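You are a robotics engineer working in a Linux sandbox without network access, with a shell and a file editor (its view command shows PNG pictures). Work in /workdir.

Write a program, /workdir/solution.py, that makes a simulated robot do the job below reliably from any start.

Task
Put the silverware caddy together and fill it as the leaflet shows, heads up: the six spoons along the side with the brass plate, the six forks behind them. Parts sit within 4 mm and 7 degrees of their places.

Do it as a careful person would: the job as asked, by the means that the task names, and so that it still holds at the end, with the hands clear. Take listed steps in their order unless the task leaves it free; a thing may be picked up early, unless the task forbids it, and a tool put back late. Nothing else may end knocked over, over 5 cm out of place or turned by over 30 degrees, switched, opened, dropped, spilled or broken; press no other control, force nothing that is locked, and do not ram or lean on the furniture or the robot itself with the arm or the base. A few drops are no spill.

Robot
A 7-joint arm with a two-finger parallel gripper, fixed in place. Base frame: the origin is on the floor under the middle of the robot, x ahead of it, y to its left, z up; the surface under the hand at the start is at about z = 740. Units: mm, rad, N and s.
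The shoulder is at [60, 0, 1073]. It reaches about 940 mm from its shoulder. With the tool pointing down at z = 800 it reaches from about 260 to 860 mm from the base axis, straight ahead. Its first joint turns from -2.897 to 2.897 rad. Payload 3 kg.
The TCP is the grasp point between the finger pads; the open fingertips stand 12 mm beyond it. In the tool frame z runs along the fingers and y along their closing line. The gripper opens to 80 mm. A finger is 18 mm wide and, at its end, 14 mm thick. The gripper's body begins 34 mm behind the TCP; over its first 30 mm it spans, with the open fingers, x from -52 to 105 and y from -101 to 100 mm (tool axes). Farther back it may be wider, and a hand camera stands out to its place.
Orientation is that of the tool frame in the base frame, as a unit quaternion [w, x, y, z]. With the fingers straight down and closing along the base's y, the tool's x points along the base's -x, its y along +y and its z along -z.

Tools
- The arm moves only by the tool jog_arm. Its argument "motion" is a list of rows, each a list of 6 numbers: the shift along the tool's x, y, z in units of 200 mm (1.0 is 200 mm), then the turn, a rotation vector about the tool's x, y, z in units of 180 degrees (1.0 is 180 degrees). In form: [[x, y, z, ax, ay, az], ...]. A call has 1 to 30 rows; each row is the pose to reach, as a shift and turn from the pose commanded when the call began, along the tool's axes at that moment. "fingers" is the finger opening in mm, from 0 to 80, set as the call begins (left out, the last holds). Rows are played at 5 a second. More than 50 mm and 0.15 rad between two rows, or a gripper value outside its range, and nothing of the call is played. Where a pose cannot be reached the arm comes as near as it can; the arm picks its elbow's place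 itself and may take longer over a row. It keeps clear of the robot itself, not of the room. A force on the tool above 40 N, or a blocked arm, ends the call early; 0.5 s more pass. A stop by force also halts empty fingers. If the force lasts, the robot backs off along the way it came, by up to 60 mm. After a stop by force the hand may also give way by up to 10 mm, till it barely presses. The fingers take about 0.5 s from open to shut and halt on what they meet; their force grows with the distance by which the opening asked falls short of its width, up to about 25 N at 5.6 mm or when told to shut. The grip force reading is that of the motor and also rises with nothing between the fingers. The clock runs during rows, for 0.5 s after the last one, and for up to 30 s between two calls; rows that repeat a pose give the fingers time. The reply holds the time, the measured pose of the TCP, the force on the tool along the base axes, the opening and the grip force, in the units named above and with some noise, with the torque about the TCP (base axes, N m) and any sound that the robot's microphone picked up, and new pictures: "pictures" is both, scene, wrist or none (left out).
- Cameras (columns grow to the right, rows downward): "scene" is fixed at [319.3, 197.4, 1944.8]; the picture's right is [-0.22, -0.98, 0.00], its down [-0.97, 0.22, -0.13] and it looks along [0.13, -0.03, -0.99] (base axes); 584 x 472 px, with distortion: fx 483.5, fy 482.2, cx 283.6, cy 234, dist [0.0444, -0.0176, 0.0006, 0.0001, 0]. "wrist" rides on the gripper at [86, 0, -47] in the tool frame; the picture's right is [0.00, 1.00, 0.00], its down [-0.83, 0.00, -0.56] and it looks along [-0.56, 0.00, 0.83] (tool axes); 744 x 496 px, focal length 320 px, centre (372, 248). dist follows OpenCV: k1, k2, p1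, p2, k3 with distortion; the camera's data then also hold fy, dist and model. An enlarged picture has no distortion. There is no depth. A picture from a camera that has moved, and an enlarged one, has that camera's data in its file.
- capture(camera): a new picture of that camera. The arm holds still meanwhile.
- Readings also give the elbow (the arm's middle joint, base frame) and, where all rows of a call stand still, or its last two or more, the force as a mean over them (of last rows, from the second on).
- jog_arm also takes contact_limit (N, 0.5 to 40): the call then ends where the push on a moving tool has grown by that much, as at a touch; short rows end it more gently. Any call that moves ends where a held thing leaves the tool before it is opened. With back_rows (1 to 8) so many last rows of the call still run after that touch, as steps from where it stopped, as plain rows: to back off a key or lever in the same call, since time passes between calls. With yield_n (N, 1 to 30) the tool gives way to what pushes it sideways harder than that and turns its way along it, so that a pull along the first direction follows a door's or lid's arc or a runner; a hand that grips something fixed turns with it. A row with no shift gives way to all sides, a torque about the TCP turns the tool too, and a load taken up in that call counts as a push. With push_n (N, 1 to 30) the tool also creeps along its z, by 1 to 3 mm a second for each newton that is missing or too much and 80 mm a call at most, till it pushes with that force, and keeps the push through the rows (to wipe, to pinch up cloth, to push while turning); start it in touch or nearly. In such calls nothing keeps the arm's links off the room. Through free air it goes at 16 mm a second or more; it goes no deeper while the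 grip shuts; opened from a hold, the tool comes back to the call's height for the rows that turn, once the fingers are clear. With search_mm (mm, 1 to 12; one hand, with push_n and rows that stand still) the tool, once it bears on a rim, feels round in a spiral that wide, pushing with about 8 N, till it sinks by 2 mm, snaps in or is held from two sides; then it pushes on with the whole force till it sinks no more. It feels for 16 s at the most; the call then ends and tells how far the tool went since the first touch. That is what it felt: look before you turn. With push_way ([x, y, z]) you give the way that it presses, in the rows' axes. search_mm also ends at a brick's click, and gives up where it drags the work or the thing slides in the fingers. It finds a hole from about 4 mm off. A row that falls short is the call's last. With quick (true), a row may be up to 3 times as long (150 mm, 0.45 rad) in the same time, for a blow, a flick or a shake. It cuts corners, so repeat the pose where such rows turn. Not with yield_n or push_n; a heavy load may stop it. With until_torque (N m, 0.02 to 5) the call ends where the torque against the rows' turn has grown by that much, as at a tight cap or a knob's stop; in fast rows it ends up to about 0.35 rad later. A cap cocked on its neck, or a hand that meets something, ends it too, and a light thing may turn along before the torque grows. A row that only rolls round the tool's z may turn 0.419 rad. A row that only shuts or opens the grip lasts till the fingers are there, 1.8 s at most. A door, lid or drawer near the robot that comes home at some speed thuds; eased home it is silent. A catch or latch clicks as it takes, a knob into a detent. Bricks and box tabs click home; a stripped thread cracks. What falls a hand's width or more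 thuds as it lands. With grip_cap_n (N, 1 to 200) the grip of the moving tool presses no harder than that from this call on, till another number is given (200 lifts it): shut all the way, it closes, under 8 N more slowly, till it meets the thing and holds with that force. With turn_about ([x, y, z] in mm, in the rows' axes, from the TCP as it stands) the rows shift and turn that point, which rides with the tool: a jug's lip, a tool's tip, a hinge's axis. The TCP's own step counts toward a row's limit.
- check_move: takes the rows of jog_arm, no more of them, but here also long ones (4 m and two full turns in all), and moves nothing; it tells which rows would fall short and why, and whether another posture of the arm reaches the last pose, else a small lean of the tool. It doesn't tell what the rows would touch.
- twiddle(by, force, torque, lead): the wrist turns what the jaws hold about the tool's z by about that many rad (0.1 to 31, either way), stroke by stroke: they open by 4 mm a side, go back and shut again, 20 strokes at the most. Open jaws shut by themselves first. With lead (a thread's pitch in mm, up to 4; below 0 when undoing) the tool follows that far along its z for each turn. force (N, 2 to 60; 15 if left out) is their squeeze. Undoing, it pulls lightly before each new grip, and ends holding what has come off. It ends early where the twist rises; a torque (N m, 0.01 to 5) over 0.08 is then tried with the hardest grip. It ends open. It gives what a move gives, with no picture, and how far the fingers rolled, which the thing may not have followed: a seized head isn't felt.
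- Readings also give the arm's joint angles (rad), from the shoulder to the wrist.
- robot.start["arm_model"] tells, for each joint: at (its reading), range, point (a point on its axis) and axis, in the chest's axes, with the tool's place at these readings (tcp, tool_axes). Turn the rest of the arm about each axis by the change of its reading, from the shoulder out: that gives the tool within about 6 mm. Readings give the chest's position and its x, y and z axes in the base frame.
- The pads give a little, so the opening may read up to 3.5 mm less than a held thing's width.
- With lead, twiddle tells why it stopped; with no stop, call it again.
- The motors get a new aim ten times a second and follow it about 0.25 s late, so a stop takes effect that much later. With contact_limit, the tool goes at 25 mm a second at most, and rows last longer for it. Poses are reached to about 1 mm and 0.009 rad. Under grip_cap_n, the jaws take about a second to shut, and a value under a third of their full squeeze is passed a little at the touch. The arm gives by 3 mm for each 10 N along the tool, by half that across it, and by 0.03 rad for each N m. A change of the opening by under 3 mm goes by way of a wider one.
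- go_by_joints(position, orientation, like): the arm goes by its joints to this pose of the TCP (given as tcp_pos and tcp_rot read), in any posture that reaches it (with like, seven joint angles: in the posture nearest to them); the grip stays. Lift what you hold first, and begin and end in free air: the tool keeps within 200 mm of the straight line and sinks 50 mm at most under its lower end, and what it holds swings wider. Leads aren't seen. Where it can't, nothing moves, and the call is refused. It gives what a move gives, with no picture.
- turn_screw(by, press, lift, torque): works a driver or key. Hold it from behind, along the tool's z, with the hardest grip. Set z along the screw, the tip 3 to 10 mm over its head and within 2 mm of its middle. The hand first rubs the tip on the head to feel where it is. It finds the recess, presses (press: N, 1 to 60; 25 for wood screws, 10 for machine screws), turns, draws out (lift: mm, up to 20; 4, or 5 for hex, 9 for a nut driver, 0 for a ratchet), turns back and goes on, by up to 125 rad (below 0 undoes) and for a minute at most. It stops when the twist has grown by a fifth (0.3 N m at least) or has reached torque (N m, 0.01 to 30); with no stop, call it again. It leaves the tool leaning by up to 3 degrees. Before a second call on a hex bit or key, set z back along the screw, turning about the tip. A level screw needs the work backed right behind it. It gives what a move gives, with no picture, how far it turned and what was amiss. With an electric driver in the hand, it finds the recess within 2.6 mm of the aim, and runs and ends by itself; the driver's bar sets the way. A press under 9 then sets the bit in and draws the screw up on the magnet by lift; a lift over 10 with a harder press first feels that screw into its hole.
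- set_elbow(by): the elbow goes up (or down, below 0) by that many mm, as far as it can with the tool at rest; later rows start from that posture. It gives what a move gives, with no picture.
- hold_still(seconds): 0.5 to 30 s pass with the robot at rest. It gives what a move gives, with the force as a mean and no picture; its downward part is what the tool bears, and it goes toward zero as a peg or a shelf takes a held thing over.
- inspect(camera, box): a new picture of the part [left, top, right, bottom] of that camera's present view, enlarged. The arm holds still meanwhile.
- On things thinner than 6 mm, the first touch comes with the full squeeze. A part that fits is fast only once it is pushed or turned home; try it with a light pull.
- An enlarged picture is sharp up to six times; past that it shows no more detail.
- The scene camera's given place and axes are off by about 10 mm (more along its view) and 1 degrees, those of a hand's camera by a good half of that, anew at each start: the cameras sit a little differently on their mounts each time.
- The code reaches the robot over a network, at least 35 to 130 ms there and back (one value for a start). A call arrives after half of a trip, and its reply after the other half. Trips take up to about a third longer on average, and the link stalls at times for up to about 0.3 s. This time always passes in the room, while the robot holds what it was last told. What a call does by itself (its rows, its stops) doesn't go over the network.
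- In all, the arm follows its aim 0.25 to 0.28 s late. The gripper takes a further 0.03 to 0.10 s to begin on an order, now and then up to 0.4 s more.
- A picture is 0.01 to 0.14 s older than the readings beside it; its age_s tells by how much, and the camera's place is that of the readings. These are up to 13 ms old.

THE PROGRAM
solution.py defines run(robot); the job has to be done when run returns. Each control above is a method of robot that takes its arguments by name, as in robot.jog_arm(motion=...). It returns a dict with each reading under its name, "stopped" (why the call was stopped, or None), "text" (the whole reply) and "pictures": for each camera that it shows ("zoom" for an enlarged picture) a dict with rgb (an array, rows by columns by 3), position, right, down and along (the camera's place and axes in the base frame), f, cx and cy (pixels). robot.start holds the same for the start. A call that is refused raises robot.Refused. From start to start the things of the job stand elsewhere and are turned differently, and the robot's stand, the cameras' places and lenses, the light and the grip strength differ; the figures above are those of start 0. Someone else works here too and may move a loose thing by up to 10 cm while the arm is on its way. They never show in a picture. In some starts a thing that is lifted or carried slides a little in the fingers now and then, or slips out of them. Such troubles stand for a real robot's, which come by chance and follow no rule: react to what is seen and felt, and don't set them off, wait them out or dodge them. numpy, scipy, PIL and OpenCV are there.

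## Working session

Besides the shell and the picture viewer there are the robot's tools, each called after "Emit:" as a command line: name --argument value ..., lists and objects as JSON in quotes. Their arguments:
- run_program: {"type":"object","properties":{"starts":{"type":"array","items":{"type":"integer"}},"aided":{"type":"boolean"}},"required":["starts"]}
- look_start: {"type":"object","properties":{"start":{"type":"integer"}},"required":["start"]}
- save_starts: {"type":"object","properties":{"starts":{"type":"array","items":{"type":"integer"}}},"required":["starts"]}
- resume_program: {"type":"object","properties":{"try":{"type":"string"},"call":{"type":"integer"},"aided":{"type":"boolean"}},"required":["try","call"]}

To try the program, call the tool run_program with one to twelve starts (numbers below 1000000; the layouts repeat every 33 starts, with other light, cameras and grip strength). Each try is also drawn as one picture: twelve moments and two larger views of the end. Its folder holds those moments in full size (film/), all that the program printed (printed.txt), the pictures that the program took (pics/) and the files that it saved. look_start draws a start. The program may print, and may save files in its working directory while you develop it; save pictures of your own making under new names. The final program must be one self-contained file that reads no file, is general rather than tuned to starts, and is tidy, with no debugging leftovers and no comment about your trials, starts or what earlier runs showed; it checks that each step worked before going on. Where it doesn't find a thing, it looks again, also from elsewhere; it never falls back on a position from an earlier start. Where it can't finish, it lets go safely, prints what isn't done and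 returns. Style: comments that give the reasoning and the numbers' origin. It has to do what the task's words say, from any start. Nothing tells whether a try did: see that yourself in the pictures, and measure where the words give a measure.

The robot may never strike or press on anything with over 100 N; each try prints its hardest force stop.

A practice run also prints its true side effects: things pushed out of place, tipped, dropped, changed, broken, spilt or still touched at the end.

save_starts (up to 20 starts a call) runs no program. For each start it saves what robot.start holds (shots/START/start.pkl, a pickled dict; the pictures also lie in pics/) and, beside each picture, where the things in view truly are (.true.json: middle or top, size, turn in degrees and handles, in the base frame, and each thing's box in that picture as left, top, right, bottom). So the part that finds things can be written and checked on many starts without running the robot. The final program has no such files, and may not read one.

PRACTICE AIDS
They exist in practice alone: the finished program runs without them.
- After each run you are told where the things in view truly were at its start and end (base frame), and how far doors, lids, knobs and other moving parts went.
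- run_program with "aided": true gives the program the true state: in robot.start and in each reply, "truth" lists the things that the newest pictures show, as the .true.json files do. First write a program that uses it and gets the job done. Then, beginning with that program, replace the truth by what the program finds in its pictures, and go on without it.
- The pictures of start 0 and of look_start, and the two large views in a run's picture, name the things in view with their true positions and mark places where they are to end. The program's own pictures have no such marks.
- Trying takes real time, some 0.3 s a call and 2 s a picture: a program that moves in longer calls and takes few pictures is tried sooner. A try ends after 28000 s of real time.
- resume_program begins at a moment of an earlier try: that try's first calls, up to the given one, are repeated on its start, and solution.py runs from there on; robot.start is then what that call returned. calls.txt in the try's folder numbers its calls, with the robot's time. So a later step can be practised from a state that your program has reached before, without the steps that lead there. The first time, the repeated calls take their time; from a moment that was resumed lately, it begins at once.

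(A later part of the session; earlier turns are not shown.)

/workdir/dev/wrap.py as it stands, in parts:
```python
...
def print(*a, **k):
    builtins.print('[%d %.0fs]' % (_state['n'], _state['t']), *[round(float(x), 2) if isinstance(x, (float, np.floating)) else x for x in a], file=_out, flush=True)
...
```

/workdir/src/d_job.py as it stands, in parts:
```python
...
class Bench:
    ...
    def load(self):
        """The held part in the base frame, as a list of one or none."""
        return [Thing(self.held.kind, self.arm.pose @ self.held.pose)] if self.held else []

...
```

View /workdir/dev/m.png

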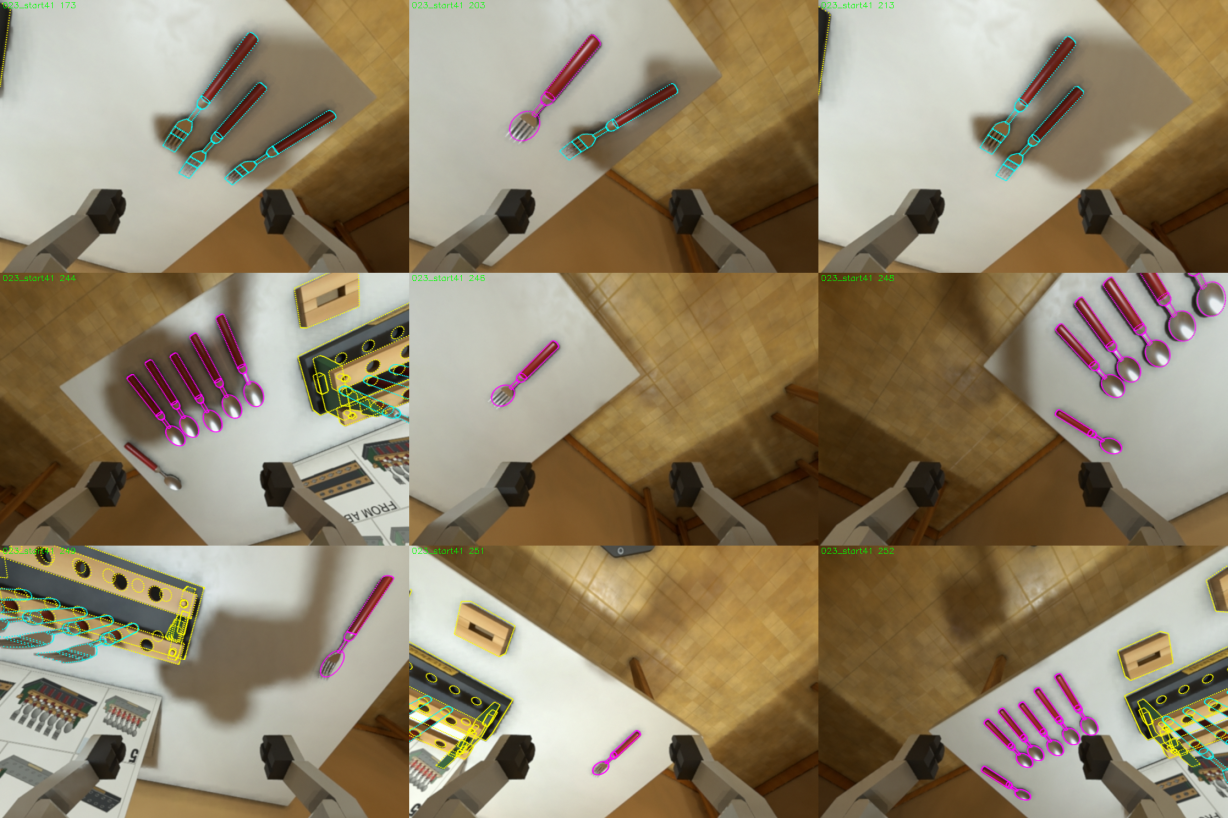

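```bash
cd /workdir; sed -n '/^\[3[5-9] /,/^\[5[3-9] /p' runs/023_start40/out.txt | cut -c1-140; echo; sed -n '/^\[1[5-9] /,/^\[2[6-9] /p' runs/023_start43/out.txt | cut -c1-140; echo; sed -n '/^\[1[5-9] /,/^\[3[4-9] /p' runs/023_start36/out.txt | cut -c1-140;  sed -n '/^\[6[5-9] /,/^\[7[4-9] /p' runs/023_start36/out.txt | cut -c1-140; python3 -c "
import pickle;s=pickle.load(open('shots/0/start.pkl','rb'));print(s['arm_model']['range'])"
```

```text
[36 98s] grasp end 11.8 [ 0.5  -0.55 -0.4 ]
[37 99s]    spy end off [-1.  1.  1.] tilt 0 0 yaw -58.0 122 w 11.8
[38 103s]    spy end off [-1.  1.  0.] tilt 0 0 yaw -132.0 48 w 11.8
[38 103s] held end 2 0.98 [-0.65 -0.1   0.17] [-0.06  0.04 -0.04] [-0.59 -0.01  0.17]
[42 107s]    spy end off [-1. -0. -0.] tilt 0 0 yaw -132.0 48 w 11.8
[42 107s] stop end -5.0 [ 0.93  0.38 15.6 ] [0.0, 0.01, 0.0]
[43 125s]    spy end off [-1.  0. -3.] tilt 1 0 yaw -133.0 47 w 11.9
[43 125s] search [ 3.03  3.18 12.8 ]
[44 126s]    spy end off [ 0.  0. -3.] tilt 0 0 yaw -133.0 47 w 11.8
[45 128s]    spy end off [-1.  1. -3.] tilt 0 0 yaw -132.0 48 w 11.8
[45 128s] held end 2 0.97 [-0.39 -0.11 -2.52] [-0.21 -0.02 -0.09] [-0.42  0.22 -2.52]
[49 134s]    spy end off [-0. -0. -1.] tilt 1 0 yaw -133.0 48 w 11.8
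[49 134s] stop end -5.0 [ 0.39 -0.83 -0.98] [0.04, 0.01, 0.02]
[52 139s] confirm ('end', 147.0, 0.0) 0.7 106 [ 0.15 -0.05  0.  ]
[52 139s] FITTED ('end', 147.0, 0.0) [('end', [641.0, 400.0, 818.0], -133.0, 0)] [641.44 399.85 818.4 ] -42.35 real 174 cpu 13
[53 142s] choose 2.82 [-66.    0.   14.5] -22.44 96.28

[19 56s] grasp end 11.5 [ 0.34 -0.5  -0.4 ]
[20 58s]    spy end off [ 0. -0. -0.] tilt 0 0 yaw -54.0 126 w 11.5
[21 62s]    spy end off [ 0. -0.  0.] tilt 0 0 yaw -143.0 37 w 11.8
[21 62s] held end 2 0.91 [ 1.14  0.02 -0.17] [ 0.01 -0.36  0.05] [ 0.57  0.   -0.17]
[24 65s]    spy end off [0. 0. 1.] tilt 0 0 yaw -143.0 37 w 11.8
[24 65s] stop end -5.0 [ 0.48 -0.23 14.3 ] [0.0, 0.02, 0.01]
[25 84s]    spy end off [ 0.  1. -2.] tilt 3 1 yaw -143.0 37 w 12.2
[25 84s] search [ 2.78 -3.33 -2.5 ]
[28 90s] confirm ('end', -147.0, 0.0) 0.95 119 [ 0.37 -0.44  0.  ]

[15 55s] last look end 0.85 74 [-0.54  0.56  0.  ]
[20 63s] grasp end 12.0 [ 0.45  0.14 -0.2 ]
[21 65s]    spy end off [-0.  1. 26.] tilt 1 0 yaw -16.0 163 w 11.9
[22 70s]    spy end off [22.  0. 21.] tilt 21 0 yaw -133.0 47 w 11.9
[22 70s] held end 55 0.79 [ 9.65 -0.44 22.25] [-0.02 19.18  0.05] [39.12 -0.4  17.12]
[23 74s]    spy end off [ 0. -0.  1.] tilt 3 0 yaw -134.0 46 w 11.9
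[25 77s]    spy end off [ 1. -0.  1.] tilt 3 0 yaw -134.0 46 w 11.9
[25 77s] stop end -5.0 [ 0.73  0.83 15.52] [0.02, 0.02, 0.01]
[26 94s]    spy end off [ 2.  1. -1.] tilt 5 0 yaw -134.0 46 w 11.9
[26 94s] search [ 1.53  1.13 13.02]
[27 95s]    spy end off [ 1.  1. -1.] tilt 4 0 yaw -133.0 47 w 11.9
[28 98s]    spy end off [ 1. -0. -2.] tilt 5 0 yaw -133.0 47 w 11.9
[28 98s] held end 2 0.79 [-3.46 -0.46  2.69] [-0.3   6.28 -0.33] [ 8.   -0.17 -2.28]
[31 102s]    spy end off [-1.  0. -1.] tilt 1 0 yaw -133.0 47 w 11.9
[31 102s] stop end -5.0 [ 0.07 -0.06 12.77] [0.03, 0.01, 0.01]
[32 120s]    spy end off [ 2. -0. -3.] tilt 2 0 yaw -133.0 47 w 11.9
[32 120s] search [ 3.57  4.94 -0.53]
[35 126s] confirm ('end', -147.0, 0.0) 0.75 106 [-0.14  0.81  0.  ]
[65 196s] confirm ('rail', 0.0, 34.0) 0.83 383 [0.31 0.78 0.  ]
[65 196s] FITTED ('rail', 0.0, 34.0) [('rail', [510.0, 526.0, 824.0], 136.0, 0)] [510.06 525.36 824.4 ] -43.35 real 254 cpu 21
[66 199s] choose 2.78 [-66.    0.   14.5] -25.85 92.99
[67 207s] last look rail 0.91 288 [-0.   -0.94  0.  ]
[71 213s] grasp rail 29.1 [-0.36 -0.21  0.2 ]
[72 214s]    spy rail off [ 1.  0. -0.] tilt 0 0 yaw 45.0 45 w 29.1
[73 217s]    spy rail off [ 20.   2. 178.] tilt 0 0 yaw 51.0 49 w 0.0
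[73 217s] Trouble: the move was stopped in row 7: the held thing left the tool.
[74 218s]    truth [('rail', [301.0, 615.0, 746.0], 51.0, 0)] tcp [270.9 579.1 932.2]
[[-2.86234, 2.86234], [-1.72788, 1.72788], [-2.86234, 2.86234], [0.10472, 3.03687], [-2.86234, 2.86234], [-0.57596, 3.12414], [-3.64774, 2.07694]]
```

```bash
cd /workdir; ls; wc -l src/*; cat src/a_kit.py
```

```text
dev
pics
runs
shots
solution.py
src
src_021
start0
  294 src/a_kit.py
  417 src/b_see.py
  191 src/c_arm.py
  247 src/d_job.py
  152 src/e_hands.py
  265 src/f_job.py
 1566 total
"""Build the silverware caddy and fill it, in the order of the leaflet.

The hand camera is first calibrated on the caddy's base. Then the two ends go
into the slots, the two rails onto the pegs, the forks into the row away from
the brass plate and the spoons into the row beside it. A piece of cutlery lies
flat but has to go in upright, so it is pinched lightly by the edges of its
head and raised with its handle's end resting on the table: it swings down
between the fingers and can be lowered into its hole from above.

Every part is looked for afresh before it is gripped, measured in the hand
before it is fitted, and looked at in its place afterwards.

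Lengths are in mm. Poses are 4 x 4 matrices in the robot's base frame.
"""

import itertools

import cv2
import numpy as np
from scipy.ndimage import map_coordinates
from scipy.spatial import ConvexHull
from scipy.spatial.transform import Rotation

UP = np.array([0.0, 0.0, 1.0])


class Trouble(Exception):
    """A step did not go as planned; the message says what was seen or felt."""


# ---------------------------------------------------------------- poses

def shift(x=0.0, y=0.0, z=0.0):
    pose = np.eye(4)
    pose[:3, 3] = x, y, z
    return pose


def turn(x=0.0, y=0.0, z=0.0):
    """Rotation by a rotation vector in degrees."""
    pose = np.eye(4)
    pose[:3, :3] = Rotation.from_rotvec([x, y, z], degrees=True).as_matrix()
    return pose


def twist(six):
    """Pose from a shift in mm and a rotation vector in degrees."""
    return shift(*six[:3]) @ turn(*six[3:])


def inverse(pose):
    return np.linalg.inv(pose)


def carry(pose, points):
    """Points given in the frame of the pose, in the outer frame."""
    return np.asarray(points, float) @ pose[:3, :3].T + pose[:3, 3]


def rotation_vector(pose):
    return Rotation.from_matrix(pose[:3, :3]).as_rotvec(degrees=True)


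def norm(vectors):
    return np.linalg.norm(vectors, axis=-1)


def wrap(angle, period=360.0):
    return (angle + period / 2) % period - period / 2


def heading(vector):
    return np.degrees(np.arctan2(vector[1], vector[0]))


def direction(angle):
    return turn(z=angle)[:3, 0]


def angle_between(a, b):
    return np.degrees(np.arctan2(norm(np.cross(a, b)), np.dot(a, b)))


def placed_at(pose, point):
    """The same orientation at another point."""
    return shift(*(point - pose[:3, 3])) @ pose


# ---------------------------------------------------------------- the kit
# All sizes were measured on the parts in enlarged, rectified pictures.

# Weights on red, green and blue that make a surface stand out from its
# surroundings. They are used on differences across an edge, so that neither
# the brightness nor the colour cast of a camera matters.
RED = np.array([1.0, -1.0, 0.0])
GREEN = np.array([-1.0, 1.0, 0.0])
WOOD = np.array([1.0, 0.0, -1.0])
DARK = np.array([-1.0, -1.0, -1.0]) / 3
PINE = np.array([GREEN, DARK / 3])      # either will do: at a glancing angle the green paint is just dark


class Solid:
    """A convex lump of a part: its faces, and points along its edges."""

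    def __init__(self, corners, colour=None, spacing=3.0):
        corners = np.array(corners, float)
        hull = ConvexHull(corners)
        self.colour = colour
        self.corners = corners[hull.vertices]
        self.faces = np.unique(hull.equations.round(4), axis=0)
        rows = []
        for face, neighbours in enumerate(hull.neighbors):
            for k, other in enumerate(neighbours):
                first, second = hull.equations[[face, other], :3]
                if other < face or first @ second > 0.9999:
                    continue
                a, b = corners[np.delete(hull.simplices[face], k)]
                count = int(np.ceil(norm(b - a) / spacing))
                for part in (np.arange(count) + 0.5) / count:
                    rows.append([a + part * (b - a), (b - a) / norm(b - a), first, second])
        self.points, self.tangents, self.first, self.second = np.array(rows).transpose(1, 0, 2)

    def entry(self, eye, points, margin=0.0):
        """Where rays from the eye enter the solid: 1 at their point, inf for a miss."""
        room = margin - (self.faces[:, :3] @ eye + self.faces[:, 3])
        rate = (points - eye) @ self.faces[:, :3].T
        crossing = room / np.where(abs(rate) < 1e-9, 1e-9, rate)
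        enter = np.where(rate < 0, crossing, 0.0).max(1)
        leave = np.where(rate < 0, np.inf, crossing).min(1)
        return np.where(enter < leave, enter, np.inf)


class Shape:
    """A part: convex solids, and the rims of the holes in its top face."""

    def __init__(self, solids, rims=()):
        self.solids = solids
        self.corners = np.vstack([solid.corners for solid in solids])
        self.points = np.vstack([self.corners] + [solid.points for solid in solids])
        self.low, self.high = self.corners.min(0), self.corners.max(0)
        self.middle = (self.low + self.high) / 2
        self.rims = np.vstack(rims) if rims else np.zeros((0, 2, 3))


def block(xs, ys, zs, colour=None):
    return Solid(list(itertools.product(xs, ys, zs)), colour)


def lathe(profile, colour=None, x=0.0, sides=20):
    """A round solid along z, from pairs of radius and height."""
    ring = [direction(angle) for angle in np.arange(sides) * 360 / sides]
    return Solid([r * way + [x, 0, z] for r, z in profile for way in ring], colour)


def plate(outline, faces, colour=None):
    """A flat solid, from pairs of half width and height, between two values of y."""
    return Solid([(side * x, y, z) for x, z in outline for side in (-1, 1) for y in faces], colour)


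def strip(profile):
    """Sheet steel 1.8 mm thick, from triples of half width, y and height."""
    return Solid([(side * x, y + face, z) for x, y, z in profile for side in (-1, 1) for face in (-0.9, 0.9)])


def round_rim(x, y, z, radius):
    angles = np.arange(20) * 18
    return np.array([[radius * direction(a) + [x, y, z], direction(a + 90)] for a in angles])


def slot_rim(x):
    long = [[[x + side * 6.5, y, 0], [0, 1, 0]] for side in (-1, 1) for y in range(-15, 16, 3)]
    short = [[[x + dx, side * 18.5, 0], [1, 0, 0]] for side in (-1, 1) for dx in (-3, 0, 3)]
    return np.array(long + short, float)


HOLES_X = (-110.0, -66.0, -22.0, 22.0, 66.0, 110.0)   # along the base, 44 apart
ROW_Y = {"spoon": -34.0, "fork": 34.0}                # the brass plate is on the side of -y
SLOT_X = 147.0
BASE_HEIGHT = 26.0
SOCKET_DEPTH = 12.0
TENON = 15.0
SHOULDER_HEIGHT = 52.0      # the rails rest on the ends this far over the base
PEG_TOP = 69.0
RAIL_THICKNESS = 12.0
HOLDER_HEIGHT = 21.0
HANDLE_RADIUS = 7.5
HANDLE_LENGTH = 94.0
CUTLERY = ("fork", "spoon")

# Each part's kind, x and y on the base, in the order of the leaflet.
PLACES = ([("end", x, 0.0) for x in (-SLOT_X, SLOT_X)] + [("rail", 0.0, ROW_Y[kind]) for kind in CUTLERY]
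          + [(kind, x, ROW_Y[kind]) for kind in CUTLERY for x in HOLES_X])

# Origin in the middle of the top face.
BASE = Shape([block((-165, 165), (-62, 62), (-BASE_HEIGHT, 0), DARK)],
             [round_rim(x, y, 0, 9.25) for x in HOLES_X for y in ROW_Y.values()]
             + [slot_rim(-SLOT_X), slot_rim(SLOT_X)])

# Origin in the middle of the body's underside, x along its width.
END = Shape([plate([(55.7, 0), (55.7, 12), (48.5, SHOULDER_HEIGHT)], (-6, 6), PINE),
             plate([(17.3, SHOULDER_HEIGHT), (7.7, 73.5)], (-6, 6), PINE),
             plate([(13.8, 73.5), (5, 94.5)], (-6, 6), PINE),
             plate([(9.5, 94.5), (0.2, 119)], (-6, 6), PINE),
             block((-18, 18), (-6, 6), (-TENON, 0))]
            + [lathe([(4, SHOULDER_HEIGHT), (4, PEG_TOP)], x=y, sides=10) for y in ROW_Y.values()])

# The wooden block that an end stands in at first, in the frame of that end.
HOLDER = Shape([block((-40, 40), (-31, 31), (-HOLDER_HEIGHT, 0))])

# Origin in the middle of the underside, x along its length.
RAIL = Shape([block((-160, 160), (-15, 15), (0, RAIL_THICKNESS), WOOD)],
             [round_rim(x, 0, RAIL_THICKNESS, 9.25) for x in HOLES_X]
             + [round_rim(x, 0, RAIL_THICKNESS, 5) for x in (-SLOT_X, SLOT_X)])

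# Origin at the handle's end, z toward the head, the hollow side toward -y.
HANDLE = lathe([(4.5, 0), (6.8, 1.2), (7.4, 3.5), (7.4, HANDLE_LENGTH)], RED)
STEM = [HANDLE, lathe([(7.5, HANDLE_LENGTH), (7.5, 101.3), (6.1, 105.1), (3.9, 107.8)]),
        strip([(2.9, -0.6, 108), (2.9, -0.8, 133)])]
FORK = Shape(STEM + [strip([(4.1, -0.7, 132.5), (9, 0.7, 140.2), (11.7, 1.5, 146), (11.7, 1.7, 154.5)]),
                     strip([(11.7, 1.7, 154.5), (11.4, 0.5, 167)]),
                     strip([(11.4, 0.5, 167), (11.1, -1.9, 178), (10.6, -5, 190)])])
SPOON = Shape(STEM + [Solid([(17.5 * size * x, y, 156.7 + 28.1 * size * z)
                             for size, y in ((1, -3.7), (1, -0.9), (0.7, 2), (0.35, 4.1))
                             for x, z, _ in map(direction, np.arange(7.5, 360, 15))])])

# A piece on a table at z = 0, hollow side up, its head toward x.
LYING = shift(z=HANDLE_RADIUS) @ turn(z=-90) @ turn(x=-90)

SHAPES = {"base": BASE, "end": END, "holder": HOLDER, "rail": RAIL, "fork": FORK, "spoon": SPOON}


def seat_of(place):
    """The pose, in the base's frame, of the part that belongs in a place."""
    kind, x, y = place
    if kind == "end":
        return shift(x, y) @ turn(z=90)
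    return shift(x, y, SHOULDER_HEIGHT if kind == "rail" else -SOCKET_DEPTH)


class Thing:
    """A part, where it is believed to be, and from what distance it was measured (inf: only glimpsed)."""

    def __init__(self, kind, pose):
        self.kind, self.pose, self.distance = kind, pose, np.inf

    @property
    def shape(self):
        return SHAPES[self.kind]

    @property
    def middle(self):
        return carry(self.pose, self.shape.middle)

    @property
    def points(self):
        return carry(self.pose, self.shape.points)

    def overlaps(self, other):
        """Whether the two can only be one and the same thing, seen twice."""
        if self.kind in CUTLERY and other.kind in CUTLERY:
            apart = carry(inverse(self.pose), carry(other.pose, [0, 0, HANDLE_LENGTH / 2]))
            return norm(apart[:2]) < 12 and abs(apart[2] - HANDLE_LENGTH / 2) < 80
        apart = abs(carry(inverse(self.pose), other.middle) - self.shape.middle)
        return self.kind == other.kind and apart[0] < 0.7 * self.shape.high[0] * 2 and norm(apart[1:]) < 25


FINGERTIP = 12.0        # beyond the TCP


def hand_boxes(opening):
    """The hand as boxes in the tool frame, each as its lowest and highest corner.

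    Fingertips, body width and camera reach are the robot's data. The fingers
    thicken from 14 to 27 mm toward the body, which is 64 mm deep but for a
    narrow middle; both were read from pictures of the hand.
    """
    boxes = [[(-33, -101, -100), (33, 101, -34)],
             [(-52, -20, -100), (105, 20, -34)],
             [(-75, -75, -200), (75, 75, -100)]]
    inner = opening / 2
    for half, thick, top, tip in ((9, 14, -7, 12), (10, 20, -15, -7), (11, 27, -34, -15)):
        boxes += [[(-half, inner, top), (half, inner + thick, tip)],
                  [(-half, -inner - thick, top), (half, -inner, tip)]]
    return np.array(boxes, float)


def gap(boxes, pose, points):
    """Least distance of the points from boxes that ride on the pose; below 0 inside."""
    local = carry(inverse(pose), points)
    local = local[norm(local) < 330]
    if not len(local):
        return np.inf
    outside = np.maximum(boxes[:, None, 0] - local, local - boxes[:, None, 1])
    return float((norm(np.maximum(outside, 0)) + np.minimum(outside.max(2), 0)).min())
```

```bash
cd /workdir; cat src/b_see.py
```

```text
# ---------------------------------------------------------------- seeing

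# The hand camera in the tool frame as the robot's data give it. It really sits
# up to a centimetre and a degree from there, which calibrate() measures.
NOMINAL_MOUNT = shift(86, 0, -47) @ turn(y=-34.1) @ turn(z=90)

# Added to colour values before a logarithm, so that the grain of nearly black
# pixels does not pass for colour.
BLACK_LEVEL = 12.0


class View:
    """One picture, with the pose that the tool and the fingers had in it."""

    def __init__(self, picture, tool, opening, mount, table):
        self.rgb = np.asarray(picture["rgb"], np.float32)
        self.size = np.array(self.rgb.shape[1::-1])
        self.focal = picture["f"]
        # The given centre counts from the picture's corner, arrays from the first pixel's middle.
        self.centre = np.array([picture["cx"], picture["cy"]]) - 0.5
        self.tool, self.mount, self.table = tool, mount, table
        side = opening / 2
        self.fingers = [Solid([(x, way * y, z) for x in (-11, 11) for y, z in
                               ((side, 13), (side + 15, 13), (side + 28, -20), (side + 28, -40), (side, -40))],
                              spacing=50) for way in (-1, 1)]

    @property
    def camera(self):
        return self.tool @ self.mount

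    def project(self, points):
        local = carry(inverse(self.camera), points)
        return local[..., :2] / np.maximum(local[..., 2:], 1e-3) * self.focal + self.centre

    def onto(self, pixels, height):
        """The points at that height which these pixels show."""
        flat = (np.asarray(pixels, float) - self.centre) / self.focal
        rays = np.concatenate([flat, np.ones_like(flat[..., :1])], -1) @ self.camera[:3, :3].T
        eye = self.camera[:3, 3]
        return eye + rays * (height - eye[2]) / np.minimum(rays[..., 2:], -1e-3)

    def shows(self, points, others=(), border=3):
        """Which points are in the picture, and behind neither a finger nor one of the others."""
        pixels = self.project(points)
        shown = ((pixels > border) & (pixels < self.size - 1 - border)).all(-1)
        eye = self.camera[:3, 3]
        for pose, solids in [(self.tool, self.fingers)] + [(t.pose, t.shape.solids) for t in others]:
            back = inverse(pose)
            for solid in solids:
                shown[shown] = solid.entry(carry(back, eye), carry(back, points[shown]), 1.5) > 0.97
        return shown

    def distance(self, thing, others=()):
        """How far off a thing is, as the plain camera would have to be; inf if part of it is hidden."""
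        if self.shows(thing.points, others).mean() < 0.9:
            return np.inf
        return norm(thing.middle - self.camera[:3, 3]) * 320 / self.focal

    def colours(self, pixels):
        where = np.moveaxis(pixels[..., ::-1], -1, 0)
        return np.stack([map_coordinates(self.rgb[..., c], where, order=1, mode="nearest")
                         for c in range(3)], -1)

    def tint(self, colour):
        """For each pixel, how much it has of that colour."""
        return np.log(cv2.GaussianBlur(self.rgb, (0, 0), 0.8) + BLACK_LEVEL) @ colour.astype(np.float32)

    def table_tint(self, colour):
        """The tint of the table, which is the bluest large surface in this brown room."""
        coarse = self.rgb[::8, ::8].reshape(-1, 3)
        bright = coarse[coarse[:, 2] >= np.percentile(coarse[:, 2], 80)]
        return np.log(np.median(bright, 0) + BLACK_LEVEL) @ colour


def find_edges(view, pixels, normals, colour, reach):
    """Search along the normals for the step from a colour to its surroundings.

    Without a colour any step will do. Gives its offset in pixels and its
    contrast, as a logarithmic ratio; 0 where there is no step.
    """
    steps = np.arange(-reach - 2, reach + 2.1, 0.5)
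    line = pixels[:, None] + normals[:, None] * steps[:, None]
    along = normals[:, None, ::-1] * [1, -1]
    profile = sum(view.colours(line + k * along) for k in (-1, 0, 1)) / 3
    logs = np.log(profile + BLACK_LEVEL)
    slope = norm(profile[:, 1:-5] + profile[:, 2:-4] - profile[:, 4:-2] - profile[:, 5:-1])
    contrast = logs[:, :-6] - logs[:, 6:]
    likeness = 1.0
    if colour is None:
        contrast = norm(contrast) / np.sqrt(3)
    else:
        contrast = (contrast @ np.atleast_2d(colour).T).max(-1, initial=0)
        # A neighbour's edge may be the stronger one, but it has another hue on its inner side.
        hue = logs[:, :-6] @ WOOD
        likeness = 1 / (1 + ((hue - np.median(hue[:, 0])) / 0.25) ** 2)
    # The contrast helps to choose the edge, but it peaks on the dark side of
    # it; the slope of the plain values places it without that bias.
    chosen = (slope * np.minimum(contrast, 1.0) * likeness).argmax(1)
    near = abs(np.arange(slope.shape[1]) - chosen[:, None]) <= 2
    best = np.clip((slope * near).argmax(1), 1, slope.shape[1] - 2)
    rows = np.arange(len(pixels))
    before, peak, after = (slope[rows, best + k] for k in (-1, 0, 1))
    between = np.clip((before - after) / np.minimum(before - 2 * peak + after, -1e-6), -1, 1) / 4
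    return steps[3:-3][best] + between, contrast[rows, best] * (peak >= np.maximum(before, after))


def contour(view, solid, pose):
    """Points and tangents, in the base frame, of a solid's outline in this view."""
    sight = carry(inverse(pose), view.camera[:3, 3]) - solid.points
    on_outline = (sight * solid.first).sum(1) * (sight * solid.second).sum(1) < 0
    return carry(pose, solid.points[on_outline]), solid.tangents[on_outline] @ pose[:3, :3].T


def edge_normals(view, points, tangents):
    """Pixels of points on an edge, and the edge's normal in the picture there."""
    pixels = view.project(points)
    along = view.project(points + 0.1 * tangents) - pixels
    return pixels, along[:, ::-1] * [1, -1] / np.maximum(norm(along), 1e-9)[:, None]


def measure_edges(view, thing, others, reach, close=False):
    """Compare the edges that a thing should show with the picture.

    For each point of its coloured outline and of its rims: the point, how its
    pixel moves along the edge's normal per mm, the offset in pixels of the
    edge that was found, and whether one was found at all. From close by, paint
    pales toward its outline but steel is clear, so any step on any lump counts.
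    """
    back, eye = inverse(thing.pose), view.camera[:3, 3]
    coloured = [solid for solid in thing.shape.solids if close or solid.colour is not None]
    groups = []
    for solid in coloured:
        points, tangents = contour(view, solid, thing.pose)
        keep = view.shows(points, others)
        for other in thing.shape.solids:
            # A lump of the same colour spoils the outline even from behind.
            if other is not solid:
                alike = other.colour is solid.colour
                entry = other.entry(carry(back, eye), carry(back, points), -0.5 if not alike else 0.3 if close else 1.0)
                keep &= entry > (1e9 if alike else 0.97)
        groups.append((points[keep], tangents[keep], solid))
    # Rims repeat, so they may only take part once the outline has the thing nearly in place.
    if len(thing.shape.rims) and reach <= 4 and carry(back, eye)[2] > thing.shape.high[2]:
        points = carry(thing.pose, thing.shape.rims[:, 0])
        keep = view.shows(points, others)
        groups.append((points[keep], thing.shape.rims[keep, 1] @ thing.pose[:3, :3].T, None))

    found = [(np.zeros((0, 3)), np.zeros((0, 3)), np.zeros(0), np.zeros(0, bool))]
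    for points, tangents, solid in groups:
        if not len(points):
            continue
        pixels, normals = edge_normals(view, points, tangents)
        if solid is None:
            offsets, contrast = find_edges(view, pixels, normals, None, min(reach, 2.5))
        else:
            inward = carry(thing.pose, solid.corners.mean(0)) - points
            inward -= tangents * (inward * tangents).sum(1)[:, None]
            normals *= -np.sign(((view.project(points + 0.01 * inward) - pixels) * normals).sum(1))[:, None]
            offsets, contrast = find_edges(view, pixels, normals, None if close else solid.colour, reach)
        rate = np.stack([((view.project(points + 0.01 * axis) - pixels) * normals).sum(1)
                         for axis in np.eye(3)], 1) / 0.01
        # 0.1 is a step of a tenth in brightness or colour, well over the grain.
        found.append((points, rate, offsets, contrast > 0.1))
    return [np.concatenate(column) for column in zip(*found)]


# How far a fit may move a thing: mm along and degrees about the axes of a frame.
FLAT = (30, 30, 0, 0, 0, 15)
FREE = (15, 15, 15, 8, 8, 8)


def fit(views, thing, freedom=FLAT, frame=None, others=(), reaches=(10, 6, 3, 2), mount_freedom=None, close=False):
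    """Move a thing until its edges lie on those in the pictures.

    Gives the share of its visible edges that then match, and their number.
    The thing turns about its middle unless a frame is given. With
    mount_freedom the camera's place on the hand is fitted along with it.
    """
    frame = shift(*thing.middle) if frame is None else frame
    spread = np.concatenate([freedom, np.zeros(6) if mount_freedom is None else mount_freedom]).astype(float)
    free = spread > 0
    moved = np.zeros(12)
    others = [other for other in others if other is not thing and norm(other.middle - thing.middle) < 400]
    for reach in reaches:
        rows, offsets = [], []
        for view in views:
            points, rate, offset, found = measure_edges(view, thing, others, reach, close)
            parts = []
            for sign, axes in ((1, frame), (-1, view.camera)):
                local, push = carry(inverse(axes), points[found]), sign * rate[found] @ axes[:3, :3]
                parts += [push, np.radians(np.cross(local, push))]
            rows.append(np.hstack(parts)[:, free])
            offsets.append(offset[found])
        rows, offsets = np.vstack(rows), np.concatenate(offsets)
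        step = np.zeros(12)
        # Least squares with Cauchy weights that narrow, so that edges of other things drop out.
        for scale in np.geomspace(reach, max(reach / 5, 0.4), 8):
            weight = 1 / (1 + ((offsets - rows @ step[free]) / scale) ** 2)
            normal = rows.T @ (rows * weight[:, None]) + np.diag(spread[free] ** -2)
            step[free] = np.linalg.solve(normal, rows.T @ (offsets * weight) - moved[free] / spread[free] ** 2)
        moved += step
        thing.pose = frame @ twist(step[:6]) @ inverse(frame) @ thing.pose
        for view in views:
            view.mount = view.mount @ twist(step[6:])
    return agreement(views, thing, others, close)


def agreement(views, thing, others=(), close=False):
    """Share of a thing's visible edge points with an edge within 1.5 pixels, and their number."""
    hits = []
    for view in views:
        _, _, offsets, found = measure_edges(view, thing, others, 2.5, close)
        hits.append(found & (abs(offsets) < 1.5))
    hits = np.concatenate(hits)
    return (hits.mean() if len(hits) else 0.0), len(hits)


def find_bars(view, colour, height, length, width, least):
    """Places and headings of flat bars of a colour, clearest first.

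    The picture is laid out on the level of the bars. A bar has to stand out
    from a strip on each of its four sides by the given least contrast, which
    keeps shadows, the floor and the table's edge from passing for one.
    """
    cell = width / 7 if width < 50 else 5.0
    count = int(900 / cell)
    origin = view.onto(view.centre - [0, 70], height)
    axis = (np.arange(count) - count / 2) * cell
    grid = origin + np.stack(np.broadcast_arrays(axis[None], axis[:, None], 0), -1)
    pixels = view.project(grid).astype(np.float32)
    flat = cv2.remap(view.tint(colour), pixels[..., 0], pixels[..., 1], cv2.INTER_LINEAR)
    known = view.shows(grid.reshape(-1, 3)).reshape(count, count).astype(np.float32)
    long, wide, strip = round(length / cell) | 1, round(width / cell) | 1, 3

    def mean(values, weights, size):
        share = cv2.blur(weights, size)
        return np.where(share > 0.3, cv2.blur(values, size) / np.maximum(share, 0.3), np.nan)

    def step(strips, extent, way, axis):
        inner, outer = (np.roll(strips, way * ((extent + k * strip) // 2), axis) for k in (-1, 1))
        return inner - outer

    best = np.zeros((count, count), np.float32)
    best_heading = np.zeros_like(best)
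    for angle in np.arange(0, 180, min(4, 45 * width / length)):
        matrix = cv2.getRotationMatrix2D((count / 2, count / 2), angle, 1)
        layers = [cv2.warpAffine(image, matrix, (count, count)) for image in (flat * known, known)]
        lengthwise, crosswise = mean(*layers, (long, strip)), mean(*layers, (strip, wide))
        sides = np.minimum(*(step(lengthwise, wide, way, 0) for way in (-1, 1)))
        # A tip that is out of sight counts for the least contrast.
        tips = sum(np.nan_to_num(step(crosswise, long, way, 1), nan=least) for way in (-1, 1))
        score = np.nan_to_num((2 * sides + tips) / 4 * (sides > least / 2))
        score = cv2.warpAffine(score, matrix, (count, count), flags=cv2.WARP_INVERSE_MAP | cv2.INTER_LINEAR)
        best_heading[score > best] = angle
        best = np.maximum(best, score)

    bars = []
    while best.max() > least and len(bars) < 14:
        cell_at = np.unravel_index(best.argmax(), best.shape)
        pose = shift(*grid[cell_at]) @ turn(z=best_heading[cell_at])
        bars.append(pose)
        local = abs(carry(inverse(pose), grid))
        best[(local[..., 0] < length) & (local[..., 1] < width * 0.9)] = 0
    return bars


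def best_fit(views, kind, poses, freedom=FLAT, others=(), reaches=(8, 5, 3, 2), enough=0.85):
    """Fit a part from each first guess in turn; the best result and its agreement."""
    best, best_share = None, -1.0
    for pose in poses:
        thing = Thing(kind, pose)
        share, count = fit(views, thing, freedom, others=others, reaches=reaches)
        share *= count >= 25
        if share > best_share:
            best, best_share = thing, share
        if share >= enough:
            break
    return best, best_share


def distinct(scored):
    """From pairs of agreement and thing, the things, best first and none twice."""
    things = []
    for _, thing in sorted(scored, key=lambda pair: -pair[0]):
        if not any(thing.overlaps(other) for other in things):
            things.append(thing)
    return things


def find_long_part(view, kind, others=(), doubt=0):
    """Bases or rails lying at a height known to within the doubt, best match first.

    The long sides of a bar are easy to match, but its short ones are easily
    taken for a neighbour's. So it is slid along its length until the holes
    match too.
    """
    shape = SHAPES[kind]
    length, width, height = shape.high - shape.low
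    colour = shape.solids[0].colour
    found = []
    for bar in find_bars(view, colour, view.table + height, length, width, 0.25)[:3]:
        guesses = []
        for rise in np.arange(-doubt, doubt + 1, 6):
            thing = Thing(kind, bar @ shift(z=rise - shape.high[2]))
            fit([view], thing, (0, 30, 0, 0, 0, 15), thing.pose, others, reaches=(12, 6))
            guesses += [thing.pose @ shift(x) for x in np.arange(-36, 37, 3)]
        guesses.sort(key=lambda pose: -agreement([view], Thing(kind, pose), others)[0])
        freedom = (5, 5, 8, 1, 1, 2) if doubt else FLAT
        thing, share = best_fit([view], kind, guesses[:3], freedom, others, reaches=(4, 3, 2))
        if share > 0.7:
            thing.distance = view.distance(thing, others)
            found.append((share, thing))
            if kind == "base":
                break
    return distinct(found)


def find_ends(view, others=()):
    """Ends that stand in a holder or lie on the table.

    From straight above an end is a thin strip that gives its place only roughly.
    """
    green = (view.tint(GREEN) > view.table_tint(GREEN) + 0.13).astype(np.uint8)
    green = cv2.morphologyEx(green, cv2.MORPH_OPEN, np.ones((3, 3)))
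    for other in others:
        if other.kind == "end":
            green[cv2.dilate(silhouette(view, other.pose), np.ones((7, 7))) > 0] = 0
    # Seen from above, the pegs cut the strip in three.
    count, labels, stats, centres = cv2.connectedComponentsWithStats(
        cv2.morphologyEx(green, cv2.MORPH_CLOSE, np.ones((11, 11))))
    centroid = np.array([0, 0, 36.0])       # of the end's green face
    found = []
    for blob in np.flatnonzero(stats[:, cv2.CC_STAT_AREA] > 300)[1:]:
        mask = labels == blob

        def overlap(pose):
            drawn = silhouette(view, pose) > 0
            return np.count_nonzero(mask & drawn) / np.count_nonzero(mask | drawn)

        standing = shift(*view.onto(centres[blob], view.table + HOLDER_HEIGHT + centroid[2]))
        lying = shift(*view.onto(centres[blob], view.table + 6))
        guesses = ([standing @ turn(z=a) @ shift(*-centroid) for a in range(0, 180, 10)]
                   + [lying @ turn(z=a) @ turn(x=90) @ shift(*-centroid) for a in range(0, 360, 15)])
        guesses.sort(key=overlap, reverse=True)
        if overlap(guesses[0]) < 0.35:
            continue
        thing, share = best_fit([view], "end", guesses[:5], others=others, reaches=(14, 10, 6, 4, 3, 2), enough=0.8)
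        thing.scores = np.array([share, overlap(guesses[0]), overlap(thing.pose)])  #DBG
        if share > 0.7 and overlap(thing.pose) > 0.6:
            thing.distance = view.distance(thing, others)
        else:
            thing.pose = guesses[0]
        found.append((share, thing))
    return distinct(found)


def silhouette(view, pose):
    """The pixels that the green body of an end at this pose covers."""
    drawn = np.zeros(view.rgb.shape[:2], np.uint8)
    for solid in END.solids:
        if solid.colour is not None:
            pixels = np.clip(view.project(carry(pose, solid.corners)), -5000, 5000)
            cv2.fillConvexPoly(drawn, cv2.convexHull(pixels.round().astype(np.int32)), 1)
    return drawn


def lying_pose(point, angle):
    """Cutlery lying hollow side up, with its handle's end at the point and its head toward the angle."""
    return shift(*point) @ turn(z=angle - 90) @ turn(x=-90)


def find_cutlery(view, others=()):
    """Forks and spoons lying on the table."""
    found = []
    for bar in find_bars(view, RED, view.table + HANDLE_RADIUS, HANDLE_LENGTH, 2 * HANDLE_RADIUS, 0.35):
        way = heading(bar[:3, 0])
        thing = Thing("fork", lying_pose(carry(bar, [-HANDLE_LENGTH / 2, 0, 0]), way))
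        share, count = fit([view], thing, frame=shift(*bar[:3, 3]), others=others, reaches=(6, 4, 3, 2))
        if share < 0.7 or count < 60:
            continue
        about = shift(*carry(thing.pose, [0, 0, HANDLE_LENGTH / 2]))
        ways = [Thing("spoon", pose) for pose in (thing.pose, about @ turn(z=180) @ inverse(about) @ thing.pose)]
        steel = [steel_edges(view, way, others) for way in ways]
        thing = ways[int(np.argmax(steel))]
        thing.scores = np.array(steel + [tines(view, thing.pose)])  #DBG
        thing.distance = view.distance(thing, others)
        # From 250 mm, tines give over 0.12 and a bowl's gleam under 0.06; both fade with distance.
        if tines(view, thing.pose) > 18 / min(thing.distance, 450):
            thing.kind = "fork"
        found.append(thing)
    return found


def steel_edges(view, thing, others):
    """How clearly the picture shows the ferrule and the neck of this piece, from 0 to 1."""
    shares = []
    for solid in STEM[1:]:
        points, tangents = contour(view, solid, thing.pose)
        keep = view.shows(points, others) & (abs(tangents @ thing.pose[:3, 2]) > 0.8)
        if keep.sum() < 4:
            shares.append(0.25)     # between bare table and steel
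            continue
        offsets, contrast = find_edges(view, *edge_normals(view, points[keep], tangents[keep]), None, 2.5)
        shares.append(np.mean(np.minimum(contrast / 0.3, 1) * (abs(offsets) < 1.8)))
    return np.mean(shares)


def tines(view, pose):
    """Strength of stripes 6.3 mm apart, as a fork's tines are, across the head of this piece."""
    across, along = np.arange(-11, 11.1, 0.5), np.arange(157, 178, 2)
    grid = np.stack(np.broadcast_arrays(across[None], 0, along[:, None]), -1)
    logs = np.log(view.colours(view.project(carry(pose, grid))).mean(-1) + BLACK_LEVEL)
    window = np.hanning(len(across))
    logs -= (logs @ window / window.sum())[:, None]
    return 2 * np.mean(abs(logs @ (window * np.exp(2j * np.pi * across / 6.3)))) / window.sum()
```

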